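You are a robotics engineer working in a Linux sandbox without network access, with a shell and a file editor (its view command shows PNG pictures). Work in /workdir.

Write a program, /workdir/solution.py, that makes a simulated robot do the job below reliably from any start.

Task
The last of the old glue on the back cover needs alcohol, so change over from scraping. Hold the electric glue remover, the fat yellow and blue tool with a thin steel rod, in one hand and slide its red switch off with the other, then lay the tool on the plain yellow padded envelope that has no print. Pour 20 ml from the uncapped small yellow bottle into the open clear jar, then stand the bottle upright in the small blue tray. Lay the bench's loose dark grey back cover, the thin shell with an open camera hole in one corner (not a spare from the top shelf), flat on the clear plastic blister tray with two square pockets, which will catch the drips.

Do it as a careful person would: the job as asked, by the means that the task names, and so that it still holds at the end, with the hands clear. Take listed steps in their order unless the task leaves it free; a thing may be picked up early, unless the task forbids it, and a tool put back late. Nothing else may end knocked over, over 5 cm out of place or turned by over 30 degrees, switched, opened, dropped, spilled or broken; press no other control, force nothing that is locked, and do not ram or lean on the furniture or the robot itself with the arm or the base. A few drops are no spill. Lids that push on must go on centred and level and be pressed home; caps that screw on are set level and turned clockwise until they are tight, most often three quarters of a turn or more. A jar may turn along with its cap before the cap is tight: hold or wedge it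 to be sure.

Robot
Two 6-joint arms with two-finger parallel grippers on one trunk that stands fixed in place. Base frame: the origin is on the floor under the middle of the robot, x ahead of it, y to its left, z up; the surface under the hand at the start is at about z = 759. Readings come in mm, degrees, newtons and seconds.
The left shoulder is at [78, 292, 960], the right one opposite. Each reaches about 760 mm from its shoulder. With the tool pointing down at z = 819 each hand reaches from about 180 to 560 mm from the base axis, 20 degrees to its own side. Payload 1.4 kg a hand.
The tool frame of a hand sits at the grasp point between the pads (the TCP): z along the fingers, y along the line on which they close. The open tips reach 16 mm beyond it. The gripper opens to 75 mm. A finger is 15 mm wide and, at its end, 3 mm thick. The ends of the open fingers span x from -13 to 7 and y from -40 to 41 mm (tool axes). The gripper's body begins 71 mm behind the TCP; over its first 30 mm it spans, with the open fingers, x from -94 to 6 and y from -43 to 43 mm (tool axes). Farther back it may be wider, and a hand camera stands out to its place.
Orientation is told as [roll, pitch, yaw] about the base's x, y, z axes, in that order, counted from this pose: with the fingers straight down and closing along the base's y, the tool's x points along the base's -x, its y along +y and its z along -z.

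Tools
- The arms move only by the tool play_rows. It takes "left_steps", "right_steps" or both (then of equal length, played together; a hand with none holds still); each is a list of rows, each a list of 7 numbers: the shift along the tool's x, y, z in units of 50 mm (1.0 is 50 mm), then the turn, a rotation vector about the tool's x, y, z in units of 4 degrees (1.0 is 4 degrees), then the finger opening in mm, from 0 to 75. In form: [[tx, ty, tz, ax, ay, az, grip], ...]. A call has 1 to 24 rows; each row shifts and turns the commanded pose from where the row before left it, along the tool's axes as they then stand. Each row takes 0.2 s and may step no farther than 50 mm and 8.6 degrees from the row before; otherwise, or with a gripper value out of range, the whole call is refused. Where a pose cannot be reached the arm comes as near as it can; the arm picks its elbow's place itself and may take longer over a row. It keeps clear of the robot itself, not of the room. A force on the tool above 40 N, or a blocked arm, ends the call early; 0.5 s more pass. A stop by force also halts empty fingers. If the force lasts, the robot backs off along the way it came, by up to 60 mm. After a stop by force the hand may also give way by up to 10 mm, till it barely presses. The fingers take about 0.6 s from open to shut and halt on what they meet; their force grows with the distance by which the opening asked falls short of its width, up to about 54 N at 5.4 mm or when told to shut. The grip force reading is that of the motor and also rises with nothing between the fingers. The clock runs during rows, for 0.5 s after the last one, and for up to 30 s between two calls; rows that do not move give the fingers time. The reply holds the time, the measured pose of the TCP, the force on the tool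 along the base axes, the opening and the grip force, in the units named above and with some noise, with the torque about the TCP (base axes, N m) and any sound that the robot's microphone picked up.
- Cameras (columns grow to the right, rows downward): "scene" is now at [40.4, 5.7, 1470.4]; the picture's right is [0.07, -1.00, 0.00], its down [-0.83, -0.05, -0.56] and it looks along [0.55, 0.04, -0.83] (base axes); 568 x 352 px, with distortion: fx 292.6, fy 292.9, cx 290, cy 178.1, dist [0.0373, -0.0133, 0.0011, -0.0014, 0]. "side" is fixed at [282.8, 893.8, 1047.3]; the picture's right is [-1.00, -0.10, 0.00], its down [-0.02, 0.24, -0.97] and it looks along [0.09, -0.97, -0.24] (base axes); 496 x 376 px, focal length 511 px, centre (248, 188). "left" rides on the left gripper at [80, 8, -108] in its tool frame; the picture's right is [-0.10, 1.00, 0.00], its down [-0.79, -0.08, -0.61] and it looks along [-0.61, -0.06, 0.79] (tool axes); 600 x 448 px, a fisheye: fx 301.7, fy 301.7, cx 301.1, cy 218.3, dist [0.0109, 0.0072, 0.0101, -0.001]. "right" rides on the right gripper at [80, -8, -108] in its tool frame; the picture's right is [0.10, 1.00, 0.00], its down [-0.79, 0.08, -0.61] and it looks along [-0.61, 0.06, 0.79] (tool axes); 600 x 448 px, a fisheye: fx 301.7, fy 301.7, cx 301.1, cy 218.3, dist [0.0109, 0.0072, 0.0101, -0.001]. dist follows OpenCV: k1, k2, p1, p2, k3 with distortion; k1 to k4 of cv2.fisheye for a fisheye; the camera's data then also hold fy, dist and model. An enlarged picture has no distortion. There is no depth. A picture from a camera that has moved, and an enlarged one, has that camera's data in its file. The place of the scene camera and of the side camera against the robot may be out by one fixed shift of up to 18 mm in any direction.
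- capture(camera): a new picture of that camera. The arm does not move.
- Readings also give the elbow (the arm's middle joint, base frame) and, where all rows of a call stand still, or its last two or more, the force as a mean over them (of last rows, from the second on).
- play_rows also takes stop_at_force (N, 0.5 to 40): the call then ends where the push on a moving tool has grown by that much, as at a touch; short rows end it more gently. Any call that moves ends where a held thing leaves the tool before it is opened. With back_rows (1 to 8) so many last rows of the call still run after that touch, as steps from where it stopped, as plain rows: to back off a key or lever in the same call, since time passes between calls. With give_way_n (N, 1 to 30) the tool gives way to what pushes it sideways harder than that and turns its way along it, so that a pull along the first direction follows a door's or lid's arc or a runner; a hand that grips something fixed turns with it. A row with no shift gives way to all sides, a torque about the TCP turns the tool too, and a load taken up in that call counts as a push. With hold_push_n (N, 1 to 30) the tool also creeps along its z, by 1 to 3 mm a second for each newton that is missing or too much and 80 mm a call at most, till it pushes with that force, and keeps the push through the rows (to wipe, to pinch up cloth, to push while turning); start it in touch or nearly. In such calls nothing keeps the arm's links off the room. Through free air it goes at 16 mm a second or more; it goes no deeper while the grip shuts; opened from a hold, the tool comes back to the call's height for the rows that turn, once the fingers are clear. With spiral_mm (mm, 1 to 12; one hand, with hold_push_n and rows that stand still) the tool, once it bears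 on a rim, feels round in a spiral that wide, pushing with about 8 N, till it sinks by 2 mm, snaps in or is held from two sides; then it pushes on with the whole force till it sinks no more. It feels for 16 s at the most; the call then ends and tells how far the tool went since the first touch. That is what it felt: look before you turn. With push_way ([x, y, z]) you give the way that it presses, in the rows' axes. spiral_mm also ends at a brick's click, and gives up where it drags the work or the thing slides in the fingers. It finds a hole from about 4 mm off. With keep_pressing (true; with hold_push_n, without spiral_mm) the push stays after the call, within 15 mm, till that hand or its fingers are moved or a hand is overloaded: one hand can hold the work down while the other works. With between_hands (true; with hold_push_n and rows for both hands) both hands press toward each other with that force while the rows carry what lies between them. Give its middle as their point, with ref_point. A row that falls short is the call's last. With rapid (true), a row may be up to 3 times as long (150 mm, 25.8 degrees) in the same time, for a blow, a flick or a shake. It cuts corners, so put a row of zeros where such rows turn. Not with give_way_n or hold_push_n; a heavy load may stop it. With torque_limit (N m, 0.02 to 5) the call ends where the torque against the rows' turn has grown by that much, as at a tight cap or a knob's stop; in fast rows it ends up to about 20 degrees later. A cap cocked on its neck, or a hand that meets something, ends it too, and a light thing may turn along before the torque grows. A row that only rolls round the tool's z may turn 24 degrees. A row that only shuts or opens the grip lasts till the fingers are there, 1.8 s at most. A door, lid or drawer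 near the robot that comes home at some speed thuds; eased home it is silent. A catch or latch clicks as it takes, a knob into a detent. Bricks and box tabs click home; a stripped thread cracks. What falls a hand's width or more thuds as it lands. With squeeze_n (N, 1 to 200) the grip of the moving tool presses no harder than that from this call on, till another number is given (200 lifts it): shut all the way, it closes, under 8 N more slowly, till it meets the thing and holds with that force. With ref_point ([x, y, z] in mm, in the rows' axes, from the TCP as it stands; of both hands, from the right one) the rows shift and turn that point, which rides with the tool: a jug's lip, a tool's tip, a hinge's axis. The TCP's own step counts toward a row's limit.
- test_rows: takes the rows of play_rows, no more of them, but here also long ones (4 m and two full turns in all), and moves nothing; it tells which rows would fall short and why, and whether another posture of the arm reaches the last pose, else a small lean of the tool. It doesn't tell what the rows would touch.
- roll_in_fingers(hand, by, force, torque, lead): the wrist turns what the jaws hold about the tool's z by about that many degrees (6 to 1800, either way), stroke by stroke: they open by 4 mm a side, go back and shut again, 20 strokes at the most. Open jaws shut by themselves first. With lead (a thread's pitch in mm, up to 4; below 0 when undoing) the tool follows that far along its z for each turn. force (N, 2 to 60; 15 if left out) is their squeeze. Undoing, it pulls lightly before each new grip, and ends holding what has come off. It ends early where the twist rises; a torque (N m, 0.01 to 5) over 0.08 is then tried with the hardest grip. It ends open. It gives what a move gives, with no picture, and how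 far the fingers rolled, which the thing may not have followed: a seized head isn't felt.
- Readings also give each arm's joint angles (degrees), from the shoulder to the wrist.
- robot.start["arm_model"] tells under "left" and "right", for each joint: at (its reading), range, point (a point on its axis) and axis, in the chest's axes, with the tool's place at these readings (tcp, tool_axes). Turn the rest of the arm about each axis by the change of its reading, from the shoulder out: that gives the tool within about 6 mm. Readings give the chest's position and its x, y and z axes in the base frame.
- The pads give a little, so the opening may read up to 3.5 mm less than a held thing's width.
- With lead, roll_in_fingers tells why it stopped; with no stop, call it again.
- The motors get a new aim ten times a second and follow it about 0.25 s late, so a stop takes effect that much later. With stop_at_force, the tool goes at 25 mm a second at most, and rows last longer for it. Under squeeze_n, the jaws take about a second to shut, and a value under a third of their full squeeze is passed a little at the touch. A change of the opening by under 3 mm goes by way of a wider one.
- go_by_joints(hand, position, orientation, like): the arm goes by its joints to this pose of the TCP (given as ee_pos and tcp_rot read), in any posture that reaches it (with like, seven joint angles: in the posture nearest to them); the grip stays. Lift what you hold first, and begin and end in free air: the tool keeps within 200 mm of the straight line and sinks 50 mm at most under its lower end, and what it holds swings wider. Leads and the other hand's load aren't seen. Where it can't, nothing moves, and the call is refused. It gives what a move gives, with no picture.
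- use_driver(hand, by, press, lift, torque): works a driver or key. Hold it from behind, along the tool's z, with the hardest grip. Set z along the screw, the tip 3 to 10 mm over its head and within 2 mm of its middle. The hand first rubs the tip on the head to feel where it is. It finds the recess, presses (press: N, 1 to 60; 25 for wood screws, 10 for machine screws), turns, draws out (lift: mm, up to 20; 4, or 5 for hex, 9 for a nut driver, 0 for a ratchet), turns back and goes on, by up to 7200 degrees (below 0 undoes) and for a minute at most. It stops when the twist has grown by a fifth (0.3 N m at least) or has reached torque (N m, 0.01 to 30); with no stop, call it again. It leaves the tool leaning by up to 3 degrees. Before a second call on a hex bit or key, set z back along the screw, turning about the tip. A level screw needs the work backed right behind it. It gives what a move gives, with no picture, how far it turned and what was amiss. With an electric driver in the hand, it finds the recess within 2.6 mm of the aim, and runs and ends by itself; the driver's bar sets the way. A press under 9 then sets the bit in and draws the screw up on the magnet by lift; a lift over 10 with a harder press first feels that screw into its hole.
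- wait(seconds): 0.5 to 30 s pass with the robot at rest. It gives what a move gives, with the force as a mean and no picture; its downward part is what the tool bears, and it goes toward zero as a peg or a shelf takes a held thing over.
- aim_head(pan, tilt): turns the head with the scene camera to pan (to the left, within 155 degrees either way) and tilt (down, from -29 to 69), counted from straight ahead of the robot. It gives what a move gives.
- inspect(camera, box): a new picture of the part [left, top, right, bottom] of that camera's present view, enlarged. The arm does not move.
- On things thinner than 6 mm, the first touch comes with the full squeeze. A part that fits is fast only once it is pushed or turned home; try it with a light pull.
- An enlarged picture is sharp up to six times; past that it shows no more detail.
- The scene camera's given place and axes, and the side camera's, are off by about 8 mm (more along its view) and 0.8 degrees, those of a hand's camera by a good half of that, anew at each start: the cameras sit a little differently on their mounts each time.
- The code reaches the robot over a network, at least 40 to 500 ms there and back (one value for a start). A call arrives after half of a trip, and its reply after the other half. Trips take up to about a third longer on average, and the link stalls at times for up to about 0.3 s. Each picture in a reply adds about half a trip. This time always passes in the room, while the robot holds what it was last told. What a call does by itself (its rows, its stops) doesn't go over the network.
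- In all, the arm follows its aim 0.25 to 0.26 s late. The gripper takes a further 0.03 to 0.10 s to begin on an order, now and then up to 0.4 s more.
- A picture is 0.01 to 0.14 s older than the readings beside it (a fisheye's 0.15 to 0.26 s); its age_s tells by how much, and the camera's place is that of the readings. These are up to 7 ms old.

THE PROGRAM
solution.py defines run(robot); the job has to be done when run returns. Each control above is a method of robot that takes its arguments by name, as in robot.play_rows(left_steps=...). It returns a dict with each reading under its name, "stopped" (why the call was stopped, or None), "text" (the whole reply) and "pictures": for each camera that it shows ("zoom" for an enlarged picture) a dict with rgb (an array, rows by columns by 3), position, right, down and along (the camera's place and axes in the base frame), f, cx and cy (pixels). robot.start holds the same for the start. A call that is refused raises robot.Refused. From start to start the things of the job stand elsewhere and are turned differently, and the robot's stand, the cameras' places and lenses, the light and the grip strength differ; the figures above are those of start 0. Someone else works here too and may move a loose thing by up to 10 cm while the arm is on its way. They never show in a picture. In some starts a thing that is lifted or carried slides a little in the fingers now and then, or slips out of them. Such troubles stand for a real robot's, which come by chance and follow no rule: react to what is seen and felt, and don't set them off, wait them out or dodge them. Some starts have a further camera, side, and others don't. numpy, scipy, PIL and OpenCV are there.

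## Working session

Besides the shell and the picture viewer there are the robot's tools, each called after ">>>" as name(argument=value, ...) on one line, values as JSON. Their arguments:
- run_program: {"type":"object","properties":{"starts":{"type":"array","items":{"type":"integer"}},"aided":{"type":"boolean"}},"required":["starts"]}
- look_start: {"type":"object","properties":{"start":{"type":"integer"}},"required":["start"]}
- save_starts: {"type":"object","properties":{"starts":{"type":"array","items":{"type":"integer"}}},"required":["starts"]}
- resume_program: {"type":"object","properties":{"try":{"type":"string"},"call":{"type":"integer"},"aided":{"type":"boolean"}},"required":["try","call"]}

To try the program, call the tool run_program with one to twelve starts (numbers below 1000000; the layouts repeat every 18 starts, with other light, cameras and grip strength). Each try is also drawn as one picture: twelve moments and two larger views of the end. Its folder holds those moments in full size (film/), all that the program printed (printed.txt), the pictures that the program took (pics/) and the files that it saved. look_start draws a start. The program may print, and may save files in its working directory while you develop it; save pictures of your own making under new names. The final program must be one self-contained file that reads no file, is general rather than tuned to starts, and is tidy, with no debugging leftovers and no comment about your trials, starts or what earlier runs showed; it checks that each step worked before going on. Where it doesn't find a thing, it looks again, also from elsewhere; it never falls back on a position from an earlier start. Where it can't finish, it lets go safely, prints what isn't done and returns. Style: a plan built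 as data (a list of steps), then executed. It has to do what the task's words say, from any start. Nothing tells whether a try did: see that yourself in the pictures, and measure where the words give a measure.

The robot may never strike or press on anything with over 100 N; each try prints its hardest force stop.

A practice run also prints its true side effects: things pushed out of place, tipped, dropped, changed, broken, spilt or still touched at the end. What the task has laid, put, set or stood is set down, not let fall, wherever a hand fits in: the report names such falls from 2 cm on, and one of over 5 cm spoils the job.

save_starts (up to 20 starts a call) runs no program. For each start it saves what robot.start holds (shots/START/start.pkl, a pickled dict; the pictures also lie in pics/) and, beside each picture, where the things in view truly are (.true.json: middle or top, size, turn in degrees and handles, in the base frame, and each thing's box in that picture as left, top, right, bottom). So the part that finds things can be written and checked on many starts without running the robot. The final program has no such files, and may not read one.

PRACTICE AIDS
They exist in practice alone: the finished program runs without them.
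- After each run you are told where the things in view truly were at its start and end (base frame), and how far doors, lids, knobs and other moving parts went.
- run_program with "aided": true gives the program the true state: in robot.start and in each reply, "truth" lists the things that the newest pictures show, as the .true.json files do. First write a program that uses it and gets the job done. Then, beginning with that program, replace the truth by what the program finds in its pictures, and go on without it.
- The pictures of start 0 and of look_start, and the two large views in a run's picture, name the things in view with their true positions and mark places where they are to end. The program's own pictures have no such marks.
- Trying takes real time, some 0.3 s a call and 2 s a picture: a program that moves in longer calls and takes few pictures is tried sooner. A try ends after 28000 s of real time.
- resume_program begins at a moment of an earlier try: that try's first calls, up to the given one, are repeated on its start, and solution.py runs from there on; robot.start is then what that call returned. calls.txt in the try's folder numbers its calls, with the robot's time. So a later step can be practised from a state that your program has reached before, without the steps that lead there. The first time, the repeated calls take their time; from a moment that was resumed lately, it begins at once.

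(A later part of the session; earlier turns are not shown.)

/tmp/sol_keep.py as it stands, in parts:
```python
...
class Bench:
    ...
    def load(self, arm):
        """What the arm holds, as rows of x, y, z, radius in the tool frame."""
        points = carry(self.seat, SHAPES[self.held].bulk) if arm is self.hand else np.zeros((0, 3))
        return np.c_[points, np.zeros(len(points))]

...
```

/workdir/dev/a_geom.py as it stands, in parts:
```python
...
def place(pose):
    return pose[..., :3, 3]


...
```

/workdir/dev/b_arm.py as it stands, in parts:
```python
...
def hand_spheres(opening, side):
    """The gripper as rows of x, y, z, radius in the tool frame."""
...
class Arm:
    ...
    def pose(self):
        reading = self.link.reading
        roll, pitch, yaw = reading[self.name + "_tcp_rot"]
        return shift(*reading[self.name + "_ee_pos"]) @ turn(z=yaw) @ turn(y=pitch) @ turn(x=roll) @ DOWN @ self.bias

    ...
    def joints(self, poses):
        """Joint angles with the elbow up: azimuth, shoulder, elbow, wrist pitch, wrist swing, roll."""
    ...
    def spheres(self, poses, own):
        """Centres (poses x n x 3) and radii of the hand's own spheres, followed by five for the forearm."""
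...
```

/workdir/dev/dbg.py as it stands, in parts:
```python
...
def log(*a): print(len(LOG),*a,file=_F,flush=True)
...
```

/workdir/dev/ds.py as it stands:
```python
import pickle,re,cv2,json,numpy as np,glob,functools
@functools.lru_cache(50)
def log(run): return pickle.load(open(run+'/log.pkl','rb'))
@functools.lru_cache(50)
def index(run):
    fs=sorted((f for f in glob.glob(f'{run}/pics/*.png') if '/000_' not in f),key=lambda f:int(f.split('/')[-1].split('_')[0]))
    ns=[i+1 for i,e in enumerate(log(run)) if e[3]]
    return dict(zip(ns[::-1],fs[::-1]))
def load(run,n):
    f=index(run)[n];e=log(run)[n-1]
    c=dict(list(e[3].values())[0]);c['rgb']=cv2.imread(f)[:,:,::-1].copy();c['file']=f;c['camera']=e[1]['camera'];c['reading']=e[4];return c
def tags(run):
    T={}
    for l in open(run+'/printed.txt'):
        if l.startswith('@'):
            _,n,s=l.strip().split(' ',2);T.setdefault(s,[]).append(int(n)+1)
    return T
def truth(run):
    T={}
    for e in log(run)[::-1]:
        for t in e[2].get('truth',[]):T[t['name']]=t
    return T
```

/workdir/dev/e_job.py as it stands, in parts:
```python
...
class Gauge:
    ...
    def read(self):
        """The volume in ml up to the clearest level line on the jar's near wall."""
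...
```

```bash
cd /workdir/dev; grep -n "" /workdir/runs/022_start22/log.txt | sed -n 255,325p | cut -c1-400; cat dbg.py
```

```text
255:189    grip [-0.1  0.4 48.7] z [-29.8   0.9 -48.9] y [-0.1 57.3  1.1]
256:190 see jar spot 0.92 [467.7 -24.1 768.2] tilt [-0.1 -0. ] yaw -9.1 ('d', [-0.0, 0.1, -0.4])
257:191    mv l advance 1 at [445.9 -79.9 863.9] lag [-0.8 -0.4  0.6] [ 0.4 -0.1  0.1] F [0.1, -0.5, -1.0] w 33.6 45.8 t 283.5
258:192    mv l tilt_by 1 at [445.4 -80.2 864.2] lag [-1.4 -0.7  1. ] [ 0.7 -0.5  0. ] F [1.4, -1.0, 1.5] w 33.6 45.6 t 284.3
259:193 gauge -0.00 level 27.08 sharp 0.54/0.54 tilt 76.9 t 284.3
260:193 >> check_hold [] cpu 132 wall 644
261:194 see bottle check_hold 0.76 [ 426.6 -123.4  853.1] tilt [21.8 51.4] yaw 172.0 
262:194    grip [-0.2  0.4 48.4] z [-29.9   1.  -48.9] y [-0.1 57.3  1.2]
263:195 see jar spot 0.92 [467.4 -24.2 768.2] tilt [ 0. -0.] yaw -9.9 ('d', [-0.1, -0.0, 0.1])
264:196    mv l advance 1 at [445.3 -79.9 862.9] lag [-0.6 -0.9  2.9] [ 0.6 -0.6  0. ] F [0.1, -1.6, 1.7] w 33.6 46.3 t 287.8
265:197    mv l tilt_by 1 at [445.1 -79.7 862.6] lag [-0.8 -0.7  2.7] [ 0.7 -0.7  0.1] F [-0.2, -0.3, 1.6] w 33.6 45.9 t 288.6
266:198 gauge 0.02 level 27.09 sharp 0.52/0.54 tilt 78.3 t 288.6
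267:198 >> check_hold [] cpu 133 wall 659
268:199 see bottle check_hold 0.75 [ 425.9 -123.   852.4] tilt [22.2 51.5] yaw 170.3 
269:199    grip [-0.2  0.5 48.5] z [-30.    1.3 -48.8] y [-0.1 57.3  1.6]
270:200 see jar spot 0.93 [467.7 -24.2 768.2] tilt [-0.1 -0. ] yaw -8.0 ('d', [0.2, -0.0, -0.1])
271:201    mv l advance 1 at [445.2 -79.7 860.4] lag [-0.3 -0.9  2.8] [ 0.6 -0.7  0.1] F [0.6, -0.5, 1.3] w 33.6 46.2 t 291.8
272:202    mv l tilt_by 1 at [444.1 -79.7 859.4] lag [-1.3 -0.8  2. ] [ 0.5 -0.7  0.2] F [0.2, -0.9, 2.2] w 33.6 45.6 t 292.7
273:203 gauge 0.09 level 27.12 sharp 0.49/0.54 tilt 79.9 t 292.7
274:203 >> check_hold [] cpu 135 wall 675
275:204 see bottle check_hold 0.71 [ 424.6 -123.4  851. ] tilt [22.4 51.8] yaw 168.0 
276:204    grip [-0.3  0.5 48.6] z [-30.3   1.2 -48.6] y [-0.1 57.3  1.5]
277:205 see jar spot 0.92 [467.5 -24.3 768.5] tilt [-0.   0.1] yaw -8.0 ('d', [0.0, -0.0, 0.4])
278:206    mv l tilt_by 1 at [445.5 -79.8 859.7] lag [ 0.1 -0.9  2.4] [ 0.3 -0.7  0.1] F [0.9, -1.1, 2.4] w 33.4 46.9 t 295.9
279:207 gauge 1.14 level 27.54 sharp 0.49/0.54 tilt 81.8 t 295.9
280:207 >> check_hold [] cpu 136 wall 690
281:208 see bottle check_hold 0.68 [ 426.  -123.5  852.8] tilt [22.5 52.1] yaw 166.1 
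282:208    grip [-0.3  0.4 48.3] z [-30.3   1.2 -48.6] y [-0.1 57.3  1.5]
283:209 see jar spot 0.86 [467.4 -24.  768.6] tilt [-0.1 -0. ] yaw -8.9 ('d', [-0.1, 0.1, 0.0])
284:210    mv l tilt_by 1 at [445.3 -80.2 860.1] lag [-0.2 -1.4  1.9] [ 0.5 -0.6  0.1] F [2.7, -2.0, 1.1] w 33.4 45.9 t 299.2
285:211 gauge 2.97 level 28.27 sharp 0.48/0.54 tilt 83.2 t 299.2
286:212    mv l tilt_by 1 at [445.3 -79.9 861.7] lag [-0.2 -1.1  2.3] [ 0.2 -0.6  0.2] F [0.6, 0.8, 1.5] w 33.4 45.8 t 300.6
287:213 gauge 6.39 level 29.65 sharp 0.49/0.54 tilt 85.0 t 300.6
288:215 gauge 9.99 level 31.09 sharp 0.47/0.54 tilt 85.0 t 302.2
289:217 gauge 11.64 level 31.75 sharp 0.47/0.54 tilt 85.0 t 303.8
290:219 gauge 12.56 level 32.12 sharp 0.47/0.54 tilt 84.9 t 305.5
291:220    mv l tilt_by 1 at [444.6 -79.9 862.7] lag [-0.9 -1.2  2.5] [ 0.4 -0.4 -0.2] F [0.1, -0.4, 4.3] w 33.4 45.4 t 306.8
292:221 gauge 11.65 level 31.76 sharp 0.46/0.46 tilt 86.0 t 306.8
293:222    mv l tilt_by 1 at [445.5 -79.7 864.3] lag [-0.  -1.1  3.1] [ 0.2 -0.7 -0.1] F [3.4, -1.7, 0.8] w 33.4 46.1 t 309.7
294:223 gauge 8.15 level 30.35 sharp 0.40/0.46 tilt 87.3 t 309.7
295:224    mv l tilt_by 1 at [445.  -80.3 865.7] lag [-0.6 -1.8  3.3] [ 0.2 -0.9  0. ] F [0.9, -0.9, 1.7] w 33.4 46.0 t 311.1
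296:225 gauge 13.45 level 32.48 sharp 0.43/0.43 tilt 88.7 t 311.1
297:227 gauge 16.33 level 33.64 sharp 0.40/0.43 tilt 88.7 t 314.5
298:229 gauge 14.97 level 33.09 sharp 0.40/0.43 tilt 88.7 t 316.1
299:230    mv l tilt_by 1 at [445.5 -80.2 865.7] lag [-0.1 -1.8  2.7] [ 0.1 -0.6  0.2] F [0.2, -1.1, 1.6] w 33.4 46.0 t 317.4
300:231 gauge 14.48 level 32.89 sharp 0.39/0.43 tilt 89.6 t 317.4
301:232    mv l tilt_by 1 at [445.5 -79.2 866.4] lag [-0.2 -0.8  2.8] [ 0.3 -0.7  0.1] F [0.2, -1.5, 3.6] w 33.4 45.4 t 318.8
302:233 gauge 14.82 level 33.03 sharp 0.38/0.43 tilt 90.2 t 318.8
303:234    mv l tilt_by 1 at [445.3 -80.1 867.8] lag [-0.4 -1.8  3.6] [ 0.  -0.6  0.2] F [1.4, -0.7, 1.8] w 33.4 45.9 t 320.2
304:235 gauge 18.74 level 34.60 sharp 0.40/0.43 tilt 91.2 t 320.2
305:236    mv l tilt_by 3 at [441.7 -74.4 844.9] lag [ -3.8   4.3 -12.8] [0.6 1.3 0.3] F [1.3, -0.9, -3.9] w 33.4 45.6 t 321.9
306:238 gauge 22.78 level 36.22 sharp 0.32/0.40 tilt 77.4 t 324.6
307:239    mv l tilt_by 12 at [461.  -39.1 912. ] lag [-1.2  2.1  0.2] [-1.   0.1  0.2] F [-6.9, 10.2, -2.2] w 33.0 44.9 t 329.6
308:239 >> park ['right'] cpu 146 wall 830
309:240    mv r travel 15 at [ 228.2 -149.1  984.7] lag [0. 0. 0.] [ 0. -0. -0.] F [-1.0, -1.1, -2.9] w 75.2 0.1 t 331.4
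310:240 !! park Trouble('the right arm was stopped on its way')
311:240 !! pour Trouble('the right arm was stopped on its way')
312:240 >> pour [20] cpu 146 wall 835
313:240 >> look ['left', 'jar', ''] cpu 147 wall 835
314:241    mv l travel 21 at [401.6  29.5 932.3] lag [0. 0. 0.] [ 0.  0. -0.] F [3.9, -4.9, 0.2] w 33.0 45.2 t 337.1
315:241 !! look Trouble('the left arm was stopped on its way')
316:241 !! pour Trouble('the left arm was stopped on its way')
317:241 >> clear_away [] cpu 147 wall 845
318:241 >> park ['right'] cpu 147 wall 845
319:242    mv r travel 11 at [ 230.4 -151.8  984.5] lag [0. 0. 0.] [-0. -0.  0.] F [-1.9, -1.2, -2.1] w 75.2 0.0 t 338.1
320:242 !! park Trouble('the right arm was stopped on its way')
321:242 !! clear_away Trouble('the right arm was stopped on its way')
322:242 >> pour [20] cpu 147 wall 847
323:242 >> look ['left', 'jar', ''] cpu 148 wall 848
324:243    mv l travel 2 at [401.5  29.6 932.2] lag [0. 0. 0.] [ 0. -0.  0.] F [2.9, -3.6, 0.6] w 33.0 45.4 t 339.9
325:243 !! look Trouble('the left arm was stopped on its way')

import sys, pickle, time, traceback, inspect as _i
np.set_printoptions(suppress=True,precision=1,linewidth=200)
LOG=[];TRUTH={};_F=open('log.txt','w');VIEWS=[];_T0=time.time()
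def log(*a): print(len(LOG),*a,file=_F,flush=True)
_call=Link.call
def _logged(self,control,**a):
    r=_call(self,control,**a)
    LOG.append((control,a,{k:v for k,v in r.items() if k!='pictures'},{c:{k:v for k,v in p.items() if k!='rgb'} for c,p in r.get('pictures',{}).items()},dict((k,v) for k,v in self.reading.items() if k not in('pictures','truth','text','arm_model'))))
    extra=[l for l in r['text'].split('\n') if l.split(':')[0] not in r or l.startswith('sound')] if control=='play_rows' else []
    if r['stopped'] or extra: log('  #',control,r['stopped'],extra)
    return r
Link.call=_logged
_follow=Arm.follow
def _f(a,path,opening=None,**o):
    ok=_follow(a,path,opening,**o);r=a.link.reading
    log('   mv',a.name[0],[f.function for f in _i.stack(0)[1:4] if f.function not in('move','w')][0],len(path),'at',place(a.pose),'lag',place(a.pose)-place(a.aim),turning(a.pose@inv(a.aim)),'F',r[a.name+'_contact_force'],'w',a.width,r[a.name+'_finger_force'],'t',r['t'])
    return ok
Arm.follow=_f
def _name(s): return next((k for k,v in [*SHAPES.items(),*(('tool%d'%r,t) for r,t in TOOL_SHAPES.items())] if v is s),'jar' if s.height==64 else 'fingers')
_merit=Shape.merit;_find=Shape.find;_in=[0]
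def _save(s,view,P,m,guess=None):
    n=_name(s);im=np.ascontiguousarray((view.rgb[:,:,::-1]*255*(.6+.4*view.clear[...,None])).astype(np.uint8))
    for u in view.pixels(s.dots(P,view)[:,:3]): cv2.circle(im,tuple(int(x*8) for x in np.clip(u,-1e3,1e4)),7,(0,255,0),-1,cv2.LINE_AA,3)
    cv2.putText(im,'%s %.2f'%(n,m),(5,40),0,.7,(0,255,255),2);cv2.imwrite('v%03d_%s.jpg'%(len(LOG),n),im,[1,80])
    who=[f.function for f in _i.stack(0)[2:9] if f.function not in('match','<genexpr>','w','<lambda>')]
    VIEWS.append(dict(n=len(LOG),name=n,pose=view.pose,focal=view.focal,centre=view.centre,P=P,m=m,guess=guess,who=who,gain=getattr(view,'gain',None),clear=cv2.imencode('.png',(view.clear*255).astype(np.uint8))[1]))
    log('see',n,who[0],'%.2f'%m,place(P),'tilt',P[:2,2]*57.3,'yaw %.1f'%heading(P),'' if guess is None else ('d',np.round(place(P)-place(guess),1).tolist()))
def _m(s,view,P):
    m=_merit(s,view,P)
    if not _in[0] and sys._getframe(1).f_code.co_name!='rank':_save(s,view,P,m)
    return m
def _fd(s,view,guess,*a,**k):
    _in[0]=1;P,m=_find(s,view,guess,*a,**k);_in[0]=0;_save(s,view,P,m,guess);return P,m
Shape.merit=_m;Shape.find=_fd
_view=Camera.view
def _v(c,*p):
    v=_view(c,*p);v.gain=c.gain;return v
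Camera.view=_v
def _wrap(n):
    f=getattr(Job,n)
    def w(j,*a,**k):
        log('>>',n,[x if isinstance(x,(str,int,list)) else getattr(x,'name','') for x in a],'cpu %.0f wall %.0f'%(time.process_time(),time.time()-_T0))
        try: r=f(j,*a,**k)
        except Exception as e:
            log('!!',n,repr(e))
            if not isinstance(e,Trouble):log(traceback.format_exc())
            if n in('take','lay','switch_off','pour'):print(len(LOG),n,e)
            raise
        if n=='check_hold' and j.held:G=inv(j.seat);log('   grip',place(G),'z',G[:3,2]*57.3,'y',G[:3,1]*57.3)
        return r
    setattr(Job,n,w)
for _n in('take','approach','lay','switch_off','pour','survey','check_hold','look','park','meter','sweep','roll_back','clear_away','prepare'):_wrap(_n)
PLAN=[s._replace(action=getattr(Job,s.action.__name__)) for s in PLAN]
_ss=Job.see_switch
def _s2(j,*a):
    t,s=_ss(j,*a);log('switch',str(s)[0],'tip',place(inv(t)@a[0].pose@shift(z=16)));return t,s
Job.see_switch=_s2
_ll=Job.lamp_lit
def _l3(j,p,t):
    r=_ll(j,p,t);log('lamp',str(r)[0],'tip',place(inv(t)@p.pose@shift(z=16)));return r
Job.lamp_lit=_l3
_low=Arm.lower
def _l2(a,*p):
    h=_low(a,*p);log('lowered %.1f'%h);return h
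Arm.lower=_l2
_track=Gauge.track;_read=Gauge.read;_J=[]
def _tr(g,v):
    g.v=v;g.P=_track(g,v);return g.P
def _rd(g):
    j=_J[0]
    try:r=_read(g)
    except Trouble:log('gauge failed');raise
    v=g.v;VIEWS.append(dict(n=len(LOG),name='gauge',pose=v.pose,focal=v.focal,centre=v.centre,P=g.jar,m=g.level,gain=v.gain,clear=cv2.imencode('.png',(v.clear*255).astype(np.uint8))[1]))
    B=j.hand.pose@j.seat;j.last=r-np.median(j.first_volumes or [r]);log('gauge %.2f level %.2f sharp %.2f/%.2f'%(j.last,g.level,g.shape.sharpness(v,g.jar),g.sharpness),'tilt %.1f'%np.degrees(np.arccos(B[2,2])),'t',j.link.reading['t']);return r
Gauge.track=_tr;Gauge.read=_rd
_init=Job.__init__
def _i2(j,r):_J.append(j);_init(j,r)
Job.__init__=_i2
_run=run
def run(robot):
    try:_run(robot)
    except Exception: print(traceback.format_exc()[-900:])
    finally:
        log('end cpu %.0f wall %.0f'%(time.process_time(),time.time()-_T0));pickle.dump(LOG,open('log.pkl','wb'));pickle.dump(VIEWS,open('views.pkl','wb'))
```

```bash
cd /workdir/dev; python3 -c "
import pickle,numpy as np
L=pickle.load(open('../runs/022_start22/log.pkl','rb'))
for i in (239,240,241,242,243):
    c,a,r,p,rd=L[i-1]
    print(i,c,{k:(len(v) if isinstance(v,list) else v) for k,v in a.items()},r['stopped']);print(r['text'][:1500] if i in(240,241) else [l for l in r['text'].split('\n') if 'short' in l]);print()
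"; grep -n "mv r\|mv l travel" ../runs/022_start22/log.txt | sed -n '1,400p' | awk -F: '$1>190 && $1<312' | cut -c1-200
```

```text
239 play_rows {'left_steps': 12} None
[]

240 play_rows {'right_steps': 15} None
t: 331.4
left_ee_pos: [460.9, -39.3, 912.2]
left_tcp_rot: [4.7, 32.5, -152.4]
left_contact_force: [-3.6, 5.4, 0.1]
left_moment: [-0.06, 0.06, 0.01]
left_gripper_width: 33.0
left_finger_force: 45.5
left_joint angles: [53.7, 47.6, 0.0, 64.6, 56.9, 121.1, -103.0]
left_elbow: [183.4, 126.9, 1137.3]
right_ee_pos: [228.2, -149.1, 984.7]
right_tcp_rot: [-4.4, -19.9, 10.1]
right_contact_force: [-1.0, -1.1, -2.9]
right_moment: [0.02, -0.08, -0.03]
right_gripper_width: 75.2
right_finger_force: 0.1
right_joint angles: [46.7, -15.1, 0.0, 116.0, 65.5, 105.3, 35.5]
right_elbow: [25.6, -334.6, 1215.4]
right hand out of reach, approached as far as the arm can: row 5 (row 5: the arm would meet the other arm; short by 26.0 mm and 3.0 degrees)
right joints allow a turn about the tool's z of: [0.0, -30.0]
chest position: [-0.2, -0.2, 960.1]
chest axes: [[1.0, 0.0, 0.0], [0.0, 1.0, 0.0], [0.0, 0.0, 1.0]]
head pan, tilt: [0.0, 57.9]

241 play_rows {'left_steps': 21} None
t: 337.1
left_ee_pos: [401.6, 29.5, 932.3]
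left_tcp_rot: [4.0, 30.6, -153.3]
left_contact_force: [3.9, -4.9, 0.2]
left_moment: [0.04, 0.03, -0.02]
left_gripper_width: 33.0
left_finger_force: 45.2
left_joint angles: [54.2, 25.7, 0.0, 94.8, 49.8, 119.4, -102.7]
left_elbow: [139.8, 191.9, 1195.9]
left hand out of reach, approached as far as the arm can: row 20 (row 20: the arm would meet the other arm; short by 13.0 mm and 0.0 degrees)
right_ee_pos: [228.3, -148.9, 984.9]
right_tcp_rot: [-4.4, -19.9, 10.1]
right_contact_force: [-1.1, -1.2, -1.6]
right_moment: [0.0, -0.06, -0.04]
right_gripper_width: 75.2
right_finger_force: 0.0
right_joint angles: [46.7, -15.1, 0.0, 115.9, 65.5, 105.3, 35.5]
right_elbow: [25.6, -334.6, 1215.4]
left joints allow a turn about the tool's z of: [10.0, -20.0]
chest position: [-0.2, -0.2, 960.1]
chest axes: [[1.0, 0.0, 0.0], [0.0, 1.0, 0.0], [0.0, 0.0, 1.0]]
head pan, tilt: [0.0, 57.9]

242 play_rows {'right_steps': 11} None
['right hand out of reach, approached as far as the arm can: row 1 (row 1: the arm would meet the other arm; short by 24.0 mm and 3.0 degrees)']

243 play_rows {'left_steps': 2} None
['left hand out of reach, approached as far as the arm can: row 1 (row 1: the arm would meet the other arm; short by 18.0 mm and 0.0 degrees)']

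309:240    mv r travel 15 at [ 228.2 -149.1  984.7] lag [0. 0. 0.] [ 0. -0. -0.] F [-1.0, -1.1, -2.9] w 75.2 0.1 t 331.4
```

View /workdir/runs/022_start22/film.png

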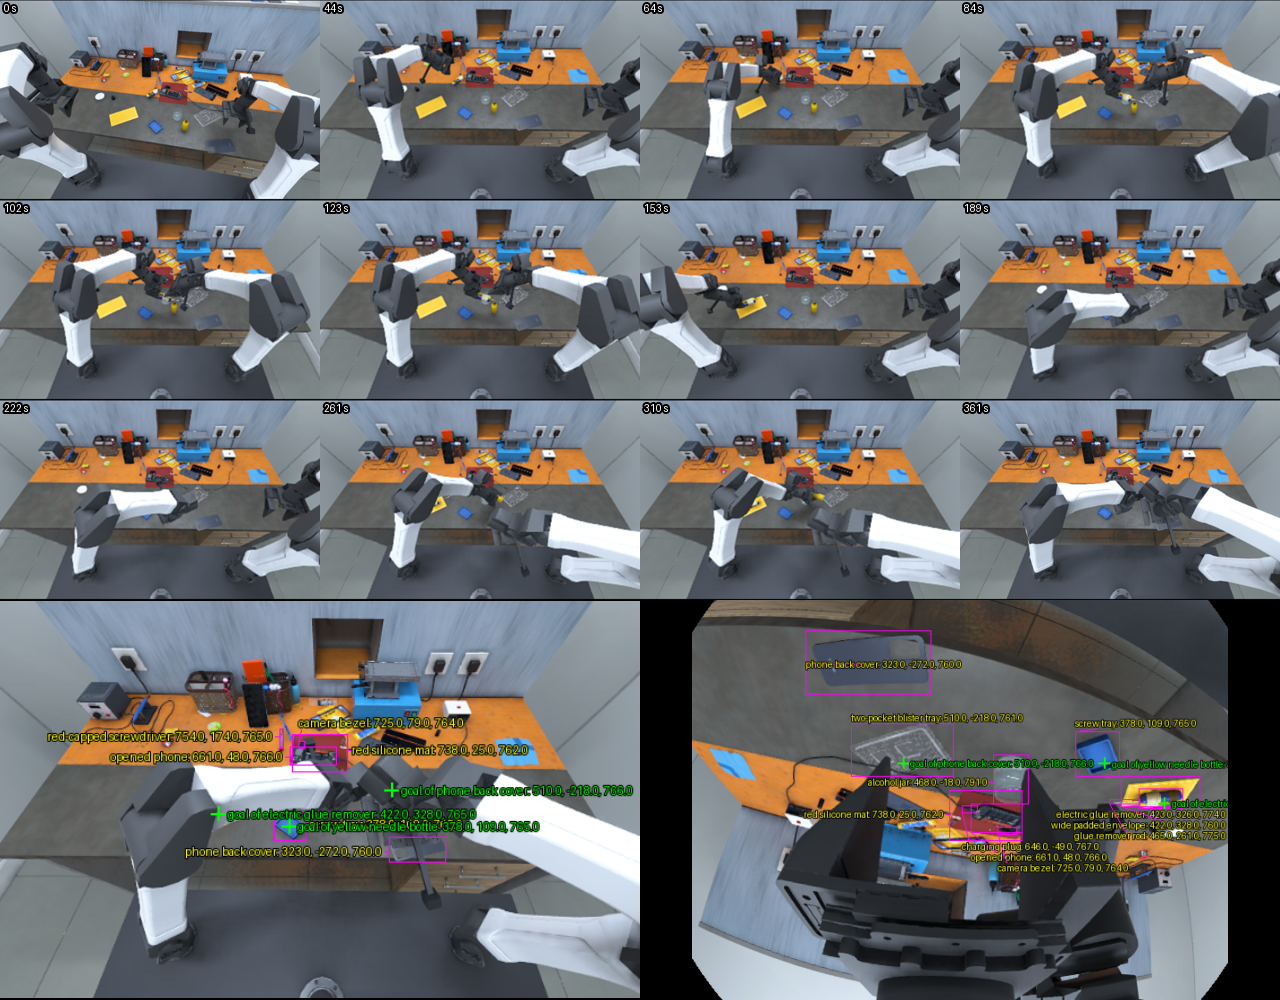

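```bash
cd /workdir/dev; cat > t57.py <<'E'
import pickle,numpy as np,sys
src=''.join(open(f).read() for f in('a_geom.py','b_arm.py','c_vision.py','d_shapes.py','e_job.py'));exec(src)
np.set_printoptions(suppress=True,precision=1,linewidth=200)
L=pickle.load(open('../runs/022_start22/log.pkl','rb'))
class K:pass
k=K()
for i in (239,240,241,242,243,263):
    k.reading=L[i-1][4]
    l,r=Arm(k,'left'),Arm(k,'right')
    A=l.spheres(l.pose[None],hand_spheres(33,1));B=r.spheres(r.pose[None],hand_spheres(75,-1))
    g=cdist(A[0][0],B[0][0])-A[1][:,None]-B[1][None];a,b=np.unravel_index(g.argmin(),g.shape)
    print(i,place(l.pose),place(r.pose),g.min(),a-len(g),b-len(g),A[0][0][a],B[0][0][b])
    print(l.joints(l.pose),k.reading['left_joint angles'],r.joints(r.pose),k.reading['right_joint angles'])
E
python3 t57.py; grep -n "" ../runs/022_start22/log.txt | sed -n 196,232p | cut -c1-170; ls ../runs/022_start22/pics | tail -n 30 | tr '\n' ' '; cat t26.py
```

```text
239 [461.  -39.1 912. ] [ 179.8 -108.5  941.6] 48.049966812523564 -2 -13 [ 297.6  -24.  1110.3] [ 218.2  -54.9 1061.7]
[-53.7  47.5  64.8  56.8  31.1 103.1] [53.7, 47.6, 0.0, 64.6, 57.0, 121.1, -103.1] [ 63.3 -18.2 128.3  54.2 -18.1  47.5] [63.3, -18.2, 0.0, 128.3, 54.2, 108.2, 47.6]
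240 [460.9 -39.3 912.2] [ 228.2 -149.1  984.7] 6.675611588154858 -1 -14 [ 334.5  -74.4 1101.1] [ 283.8  -90.  1081.1]
[-53.7  47.5  64.7  56.9  31.1 103.1] [53.7, 47.6, 0.0, 64.6, 56.9, 121.1, -103.0] [ 46.8 -15.  115.9  65.5 -15.3  35.6] [46.7, -15.1, 0.0, 116.0, 65.5, 105.3, 35.5]
241 [401.6  29.5 932.3] [ 228.3 -148.9  984.9] 14.032143600526808 -10 -91 [ 287.3  -15.  1052.4] [ 286.7  -69.9 1063.9]
[-54.2  25.6  94.9  49.7  29.4 102.8] [54.2, 25.7, 0.0, 94.8, 49.8, 119.4, -102.7] [ 46.8 -14.9 115.8  65.5 -15.3  35.6] [46.7, -15.1, 0.0, 115.9, 65.5, 105.3, 35.5]
242 [401.6  29.6 932.2] [ 230.4 -151.8  984.5] 15.883795068247629 -10 -91 [ 287.4  -15.2 1052.4] [ 289.2  -72.2 1062.5]
[-54.2  25.7  94.8  49.8  29.4 102.7] [54.2, 25.7, 0.0, 94.8, 49.8, 119.4, -102.7] [ 46.  -14.7 115.7  65.7 -15.4  34.9] [46.0, -14.7, 0.0, 115.7, 65.8, 105.3, 34.9]
243 [401.5  29.6 932.2] [ 230.4 -151.8  984.5] 15.887060544875716 -10 -91 [ 287.3  -15.2 1052.4] [ 289.2  -72.2 1062.5]
[-54.2  25.7  94.8  49.8  29.4 102.7] [54.2, 25.7, 0.0, 94.8, 49.8, 119.4, -102.7] [ 46.  -14.7 115.7  65.7 -15.4  34.9] [46.0, -14.7, 0.0, 115.7, 65.8, 105.3, 34.9]
263 [400.8  30.  932.3] [ 231.9 -152.8  985.4] 17.630774946281775 -10 -91 [ 286.6  -14.8 1052.5] [ 290.9  -73.3 1063.4]
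[-54.2  25.5  95.   49.8  29.4 102.7] [54.3, 25.5, 0.0, 95.0, 49.8, 119.4, -102.7] [ 45.6 -14.6 115.4  65.8 -15.3  34.5] [45.6, -14.7, 0.0, 115.5, 65.8, 105.2, 34.5]
196:150 gauge 0.05 level 27.08 sharp 0.65/0.65 tilt 53.8 t 247.9
197:150 >> check_hold [] cpu 116 wall 525
198:151 see bottle check_hold 0.77 [ 428.9 -111.4  836.2] tilt [17.8 42.5] yaw -167.6 
199:151    grip [-0.9 -0.  48.4] z [-32.3  -0.3 -47.4] y [ 0.1 57.3 -0.4]
200:152 see jar spot 0.92 [467.8 -24.9 766.3] tilt [-0.   0.1] yaw -7.6 ('d', [0.5, -0.3, 0.6])
201:153    mv l settle 4 at [446.2 -78.9 861.3] lag [-3.1  1.  -9.6] [ 1.3  0.4 -0.2] F [6.0, -5.0, -2.1] w 33.6 46.3 t 251.3
202:154 gauge 0.03 level 27.09 sharp 0.66/0.65 tilt 61.6 t 251.3
203:154 >> check_hold [] cpu 117 wall 534
204:155 see bottle check_hold 0.77 [ 429.2 -118.6  838.6] tilt [19.2 46.6] yaw -172.9 
205:155    grip [-0.9  0.1 48.8] z [-32.3  -0.2 -47.3] y [ 0.1 57.3 -0.3]
206:156 see jar spot 0.90 [468.3 -25.2 768.2] tilt [-0.4 -0. ] yaw -9.1 ('d', [0.6, -0.4, 1.8])
207:157    mv l settle 3 at [444.7 -79.4 860.6] lag [ -2.7   1.  -10.4] [ 1.1  0.7 -0.2] F [4.9, -5.1, -2.4] w 33.6 46.6 t 254.7
208:158 gauge -0.03 level 27.07 sharp 0.57/0.65 tilt 67.7 t 254.7
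209:158 >> check_hold [] cpu 118 wall 544
210:159 see bottle check_hold 0.77 [ 426.2 -120.5  842.8] tilt [21.3 48.6] yaw -179.1 
211:159    grip [-0.8 -0.  48.4] z [-32.1  -0.4 -47.5] y [ 0.1 57.3 -0.5]
212:160 see jar spot 0.89 [468.  -24.6 768.3] tilt [-0.2 -0.1] yaw -12.4 ('d', [0.4, 0.7, 0.4])
213:161    mv l tilt_by 1 at [444.3 -78.7 860.2] lag [ -3.1   1.7 -10.7] [ 1.2  0.7 -0.3] F [2.9, -3.3, -1.6] w 33.6 46.3 t 257.6
214:162 gauge -0.00 level 27.08 sharp 0.57/0.65 tilt 69.3 t 257.6
215:162 >> check_hold [] cpu 119 wall 554
216:163 see bottle check_hold 0.78 [ 427.3 -119.8  841.8] tilt [20.1 48.9] yaw -177.7 
217:163    grip [-0.2 -0.  48.2] z [-30.1  -0.2 -48.8] y [ 0.1 57.3 -0.3]
218:164 see jar spot 0.87 [467.7 -25.  767.9] tilt [-0.2  0.1] yaw -11.8 ('d', [0.1, -0.1, -0.3])
219:165    mv l tilt_by 1 at [443.9 -79.2 860. ] lag [ -3.5   1.1 -10.8] [1.4 0.7 0.1] F [2.7, -2.3, -1.5] w 33.6 46.2 t 260.6
220:166 gauge -0.07 level 27.06 sharp 0.56/0.65 tilt 68.6 t 260.6
221:166 >> check_hold [] cpu 120 wall 566
222:167 see bottle check_hold 0.78 [ 426.8 -120.6  842. ] tilt [20.1 49.2] yaw -178.0 
223:167    grip [-0.1  0.1 48.3] z [-29.8   0.1 -48.9] y [ 0.1 57.3  0.1]
224:168 see jar spot 0.89 [467.4 -24.9 768.2] tilt [-0. -0.] yaw -10.7 ('d', [-0.1, -0.0, 0.2])
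225:169    mv l tilt_by 1 at [444.5 -78.7 860.5] lag [ -3.    1.6 -10.1] [ 1.2  0.4 -0.1] F [-1.5, -0.4, -0.2] w 33.6 46.0 t 263.6
226:170 gauge -0.00 level 27.08 sharp 0.54/0.54 tilt 69.7 t 263.6
227:170 >> check_hold [] cpu 123 wall 579
228:171 see bottle check_hold 0.78 [ 427.1 -120.3  843.6] tilt [20.5 49.6] yaw -179.6 
229:171    grip [-0.1  0.2 48.2] z [-29.7   0.3 -49. ] y [ 0.  57.3  0.4]
230:172 see jar spot 0.89 [467.8 -24.9 768.2] tilt [-0.2 -0. ] yaw -10.1 ('d', [0.4, 0.0, 0.1])
231:173    mv l tilt_by 1 at [444.7 -79.2 861.6] lag [-2.8  1.  -8.9] [ 1.1  0.3 -0.1] F [2.2, -2.7, -1.4] w 33.6 46.4 t 268.5
232:174 gauge 0.06 level 27.11 sharp 0.55/0.54 tilt 71.1 t 268.5
237_zoom.json 237_zoom.png 239_zoom.json 239_zoom.png 241_zoom.json 241_zoom.png 243_zoom.json 243_zoom.png 245_zoom.json 245_zoom.png 247_zoom.json 247_zoom.png 249_zoom.json 249_zoom.png 252_zoom.json 252_zoom.png 254_zoom.json 254_zoom.png 256_zoom.json 256_zoom.png 258_zoom.json 258_zoom.png 260_zoom.json 260_zoom.png 262_zoom.json 262_zoom.png 264_zoom.json 264_zoom.png 267_zoom.json 267_zoom.png from vt import *
run='/workdir/runs/'+sys.argv[1];ims=[]
for n in map(int,sys.argv[2:]):
    n=min(k for k in index(run) if k>=n);im=load(run,n)['rgb'][:,:,::-1].copy();cv2.putText(im,str(n),(10,40),0,1.2,(0,255,255),2);ims.append(im)
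mont(ims,'/tmp/m.png',4,400)
```

```bash
cd /workdir/dev; cat vt.py; python3 t26.py 022_start22 146 174 207 219 221 223 225 227 229 233 235 238; grep -n "watch\|mv r" ../runs/022_start22/log.txt | sed -n '1,200p' | awk -F: '$1>165 && $1<200' | cut -c1-200
```

```text
import sys;sys.path.insert(0,'/workdir/dev')
from ds import *;from mont import mont
import time
for f in('a_geom','b_arm','c_vision','d_shapes'): exec(open(f'/workdir/dev/{f}.py').read())
np.set_printoptions(suppress=True,precision=2,linewidth=200)
NAMES=dict(envelope='wide padded envelope',cover='phone back cover',blister='two-pocket blister tray',tray='screw tray',jar='alcohol jar',bottle='yellow needle bottle',tool='electric glue remover')
RUNS=[f'/workdir/runs/005_start{i}' for i in range(6)]
def campose(c):
    P=np.eye(4);u,_,v=np.linalg.svd(np.array([c['right'],c['down'],c['along']]).T);P[:3,:3]=u@v;P[:3,3]=c['position'];return P
def grey(rgb):
    p=rgb.reshape(-1,3)[::7]/255.;s=1-p.min(1)/(p.max(1)+1e-3);return np.median(p[(s<.3)&(p.max(1)>.25)&(p.max(1)<.7)],0)
def handpose(c,name):
    r=c['reading'];roll,pitch,yaw=r[name+'_tcp_rot'];return shift(*r[name+'_ee_pos'])@turn(z=yaw)@turn(y=pitch)@turn(x=roll)@DOWN
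def view(run,n,hide=True):
    c=load(run,n);g=grey(load(run,tags(run)['fingers '+c['camera']][0])['rgb'])
    v=View(c['rgb']/255.*g.mean()/g,campose(c),c['f'],np.array([c['cx'],c['cy']])-.5);v.hand=handpose(c,c['camera']);v.width=c['reading'][c['camera']+'_gripper_width']
    if hide:
        S=hand_spheres(v.width,1)[:4*len(FINGER),:3]
        for s in(-1,1): v.hide(carry(v.hand,S[S[:,1]*s>0]))
    return v
def tpose(run,k):
    t=truth(run)[NAMES[k]];return shift(*t['centre'][:2],TABLE+(k=='tool'))@turn(z=t['yaw'])
def draw(v,S,P,col=(0,255,0)):
    im=np.ascontiguousarray((v.rgb[:,:,::-1]*255*(.6+.4*v.clear[...,None])).astype(np.uint8))
    for u in v.pixels(S.dots(P,v)[:,:3]): cv2.circle(im,tuple(int(x*8) for x in np.clip(u,-1e3,1e4)),7,col,-1,cv2.LINE_AA,3)
    return im
def rect(v,P,z,hx,hy,k=4):
    g=np.dstack(np.meshgrid(np.arange(-hx,hx,1/k),-np.arange(-hy,hy,1/k)));g=np.dstack([g,np.full(g.shape[:2],z)])
    return v.sample(v.rgb,v.pixels(carry(P,g)))
def grid(im,hx,hy,k=4,st=10):
    im=np.ascontiguousarray((np.clip(im,0,1)[:,:,::-1]*255).astype(np.uint8));o=im.copy()
    for x in range(-(hx//st)*st,hx,st): cv2.line(o,(int((x+hx)*k),0),(int((x+hx)*k),9999),(0,255,0) if x else (0,0,255),1)
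    for y in range(-(hy//st)*st,hy,st): cv2.line(o,(0,int((hy-y)*k)),(9999,int((hy-y)*k)),(0,255,0) if y else (0,0,255),1)
    return cv2.addWeighted(im,.75,o,.25,0)
import pickle,functools
@functools.lru_cache(50)
def views(run): return pickle.load(open(run+'/views.pkl','rb'))
def reload(run,V,limit=None):
    rgb=load(run,V['n'])['rgb']/255.*V['gain'];cl=cv2.imdecode(V['clear'],0).astype(np.float32)/255
    k=cl.shape[1]/rgb.shape[1];f=V['focal']/k;c=(V['centre']+.5)/k-.5
    k=1 if limit is None else min(1,limit/(f/(inv(V['pose'])@V['P'])[2,3]))
    if k<1: rgb=cv2.resize(rgb,None,fx=k,fy=k,interpolation=cv2.INTER_AREA)
    v=View(rgb,V['pose'],f*k,(c+.5)*k-.5);v.clear=cv2.resize(cl,rgb.shape[1::-1],interpolation=cv2.INTER_NEAREST);return v
def sharp(S,v,P):
    s,at,_,_=v.profiles(S.dots(P,v),np.zeros(1));return s.mean()/max(.3,v.sample(v.clear,at).mean())
def optimise(make,p,steps,data,rounds=3,first=1.5):
    """coordinate descent on edge residuals, jointly with the poses"""
    keys=list(steps);Ps=[P for v,P in data]
    for it in range(rounds):
        S=make(p);Ps=[S.fit(v,P,first=first if it==0 else .8) for (v,_),P in zip(data,Ps)]
        def sc(q):
            S=make(q);return np.mean([sharp(S,v,P) for (v,_),P in zip(data,Ps)])
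        for k in keys:
            c=[p[k]+steps[k]*i/(1+it) for i in range(-4,5)];p[k]=c[np.argmax([sc({**p,k:x}) for x in c])]
        print('%.3f'%sc(p),' '.join('%s=%.2f'%kv for kv in p.items()))
    return p,Ps
174:134    mv r travel 13 at [ 180.5 -106.9  943. ] lag [ 0.7  0.7 -0.4] [-0.1  0.2  0.1] F [1.9, 3.1, 2.8] w 75.2 0.0 t 231.1
175:136 see jar watch 0.94 [472.7 -26.2 750.1] tilt [1.1 1.2] yaw -1.3 ('d', [8.0, -7.0, -7.1])
```

View /tmp/m.png

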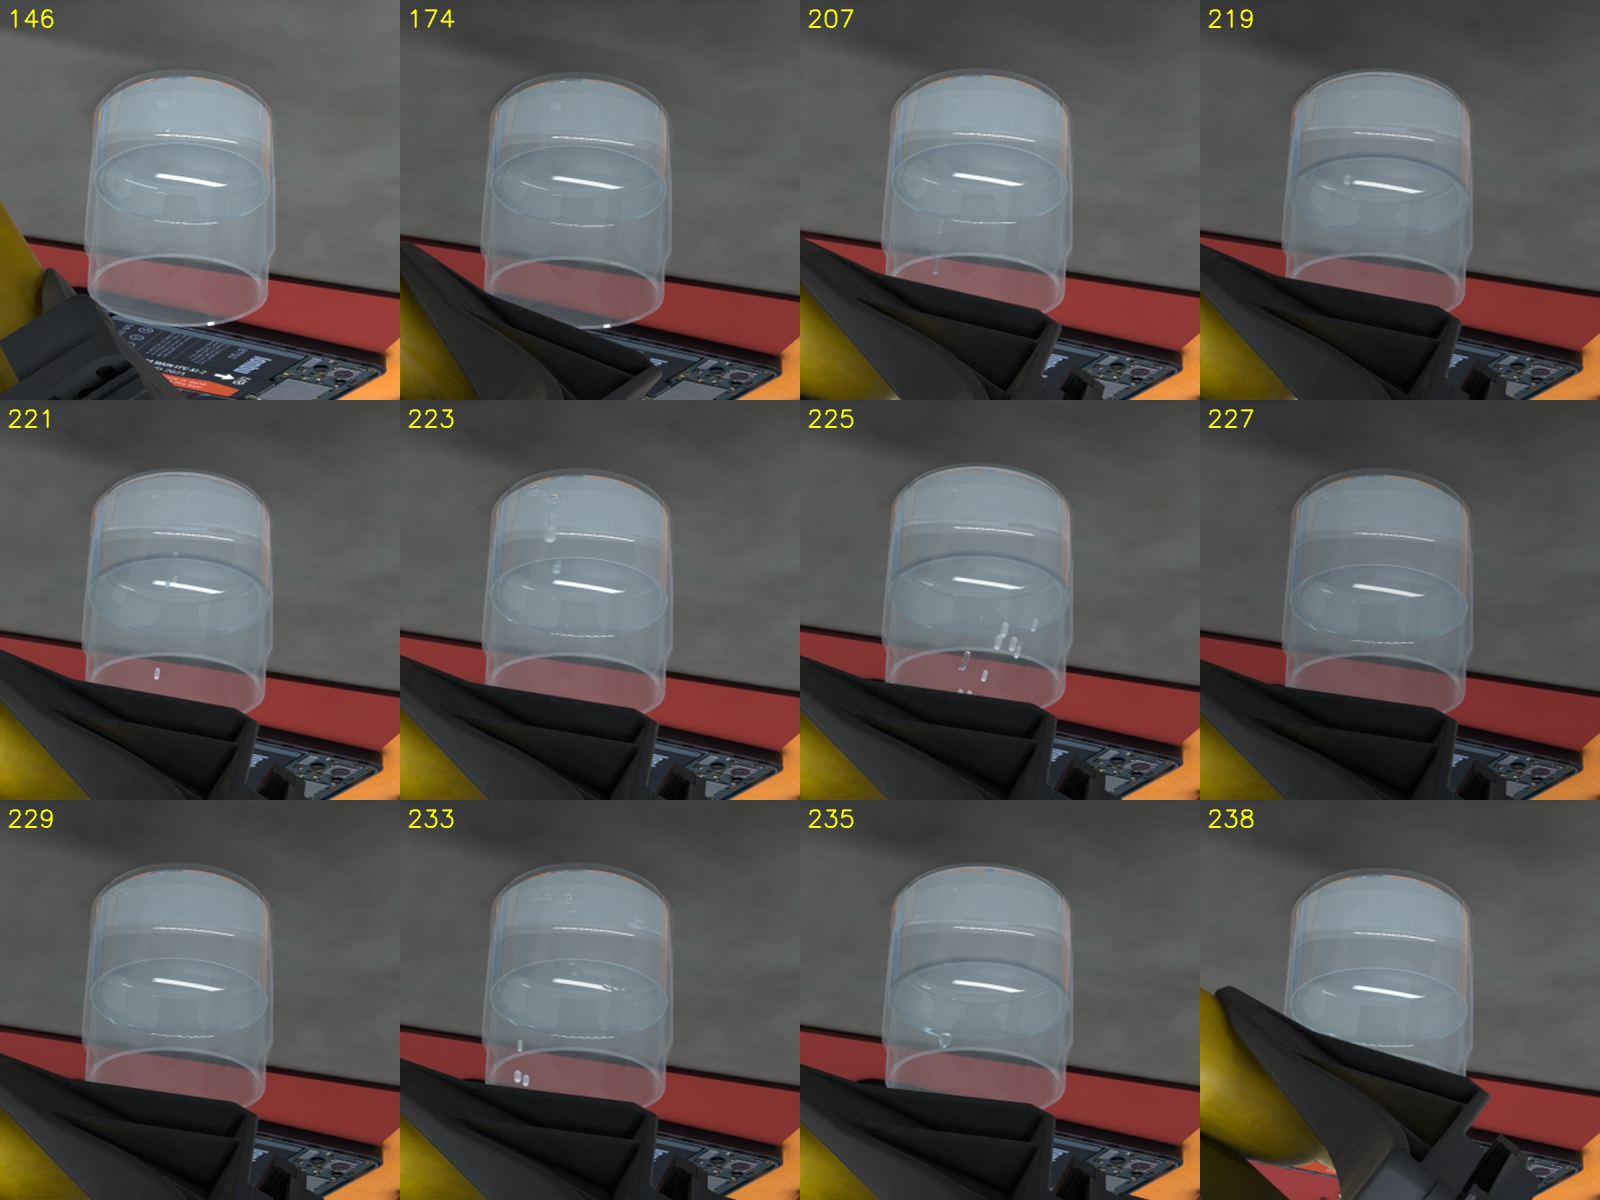

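```bash
cd /workdir/runs; python3 - <<'E'
import glob,re
for d in sorted(glob.glob('01[5-9]_*')+glob.glob('02*_*')):
    try:t=open(d+'/log.txt').read()
    except: continue
    g=[(int(m[1]),float(m[2]),float(m[3]),float(m[4])) for m in re.finditer(r'(\d+) gauge (\S+) level \S+ sharp (\S+)/(\S+)',t)]
    if not g: continue
    drop=max([a[1]-b[1] for a,b in zip(g,g[1:])]+[0])
    print(d,'n',len(g),'drop %.1f'%drop,'sharp %.2f->%.2f'%(g[0][2],min(x[2] for x in g)),'restarts',len({x[3] for x in g})-1,'end',[x[1] for x in g[-3:]],g[-2][0],g[-1][0])
E
```

```text
016_start42 n 34 drop 0.7 sharp 0.61->0.58 restarts 0 end [19.21, 21.66, 22.12] 273 276
016_start43 n 44 drop 1.3 sharp 0.65->0.40 restarts 2 end [20.12, 21.64, 21.03] 254 257
016_start44 n 32 drop 0.5 sharp 0.57->0.56 restarts 0 end [19.58, 20.64, 20.25] 220 223
016_start45 n 30 drop 3.1 sharp 0.64->0.63 restarts 0 end [19.8, 20.38, 20.19] 231 234
016_start46 n 33 drop 0.6 sharp 0.61->0.58 restarts 0 end [17.9, 19.73, 19.96] 235 238
016_start47 n 38 drop 0.7 sharp 0.64->0.62 restarts 0 end [19.49, 21.88, 21.72] 241 244
016_start48 n 31 drop 0.4 sharp 0.62->0.59 restarts 0 end [18.6, 19.68, 19.28] 225 228
016_start49 n 34 drop 1.0 sharp 0.63->0.60 restarts 0 end [19.35, 20.89, 20.15] 240 243
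016_start50 n 33 drop 1.9 sharp 0.67->0.51 restarts 1 end [17.68, 19.86, 19.57] 220 223
016_start51 n 38 drop 0.7 sharp 0.59->0.57 restarts 0 end [19.81, 21.95, 22.19] 520 523
017_start52 n 34 drop 0.6 sharp 0.64->0.63 restarts 0 end [18.46, 20.23, 19.71] 230 233
017_start53 n 30 drop 0.6 sharp 0.60->0.58 restarts 0 end [19.48, 19.44, 18.86] 216 219
017_start54 n 30 drop 1.1 sharp 0.62->0.59 restarts 0 end [19.14, 19.88, 18.8] 215 218
017_start55 n 35 drop 0.8 sharp 0.60->0.58 restarts 0 end [19.52, 19.75, 19.86] 244 247
017_start56 n 31 drop 0.4 sharp 0.62->0.60 restarts 0 end [18.18, 19.61, 20.38] 237 240
017_start57 n 30 drop 0.7 sharp 0.64->0.63 restarts 0 end [17.3, 19.64, 18.95] 255 258
017_start58 n 31 drop 0.7 sharp 0.61->0.58 restarts 0 end [18.81, 19.66, 19.45] 228 231
017_start59 n 31 drop 0.7 sharp 0.64->0.60 restarts 0 end [19.28, 20.17, 19.78] 214 217
017_start60 n 30 drop 0.9 sharp 0.60->0.58 restarts 0 end [19.56, 19.56, 19.66] 222 225
017_start61 n 47 drop 4.1 sharp 0.65->0.42 restarts 3 end [18.83, 20.22, 20.17] 266 269
022_start22 n 31 drop 3.5 sharp 0.65->0.32 restarts 4 end [14.82, 18.74, 22.78] 235 238
022_start42 n 30 drop 0.9 sharp 0.59->0.57 restarts 0 end [18.46, 20.63, 20.38] 241 244
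022_start51 n 31 drop 0.5 sharp 0.58->0.58 restarts 0 end [18.14, 19.77, 19.26] 225 228
022_start57 n 43 drop 0.9 sharp 0.62->0.59 restarts 0 end [19.4, 19.94, 19.0] 267 270
022_start59 n 30 drop 0.6 sharp 0.62->0.61 restarts 0 end [19.47, 20.1, 19.56] 217 220
022_start9 n 29 drop 0.6 sharp 0.65->0.63 restarts 0 end [18.37, 19.53, 18.97] 225 228
```

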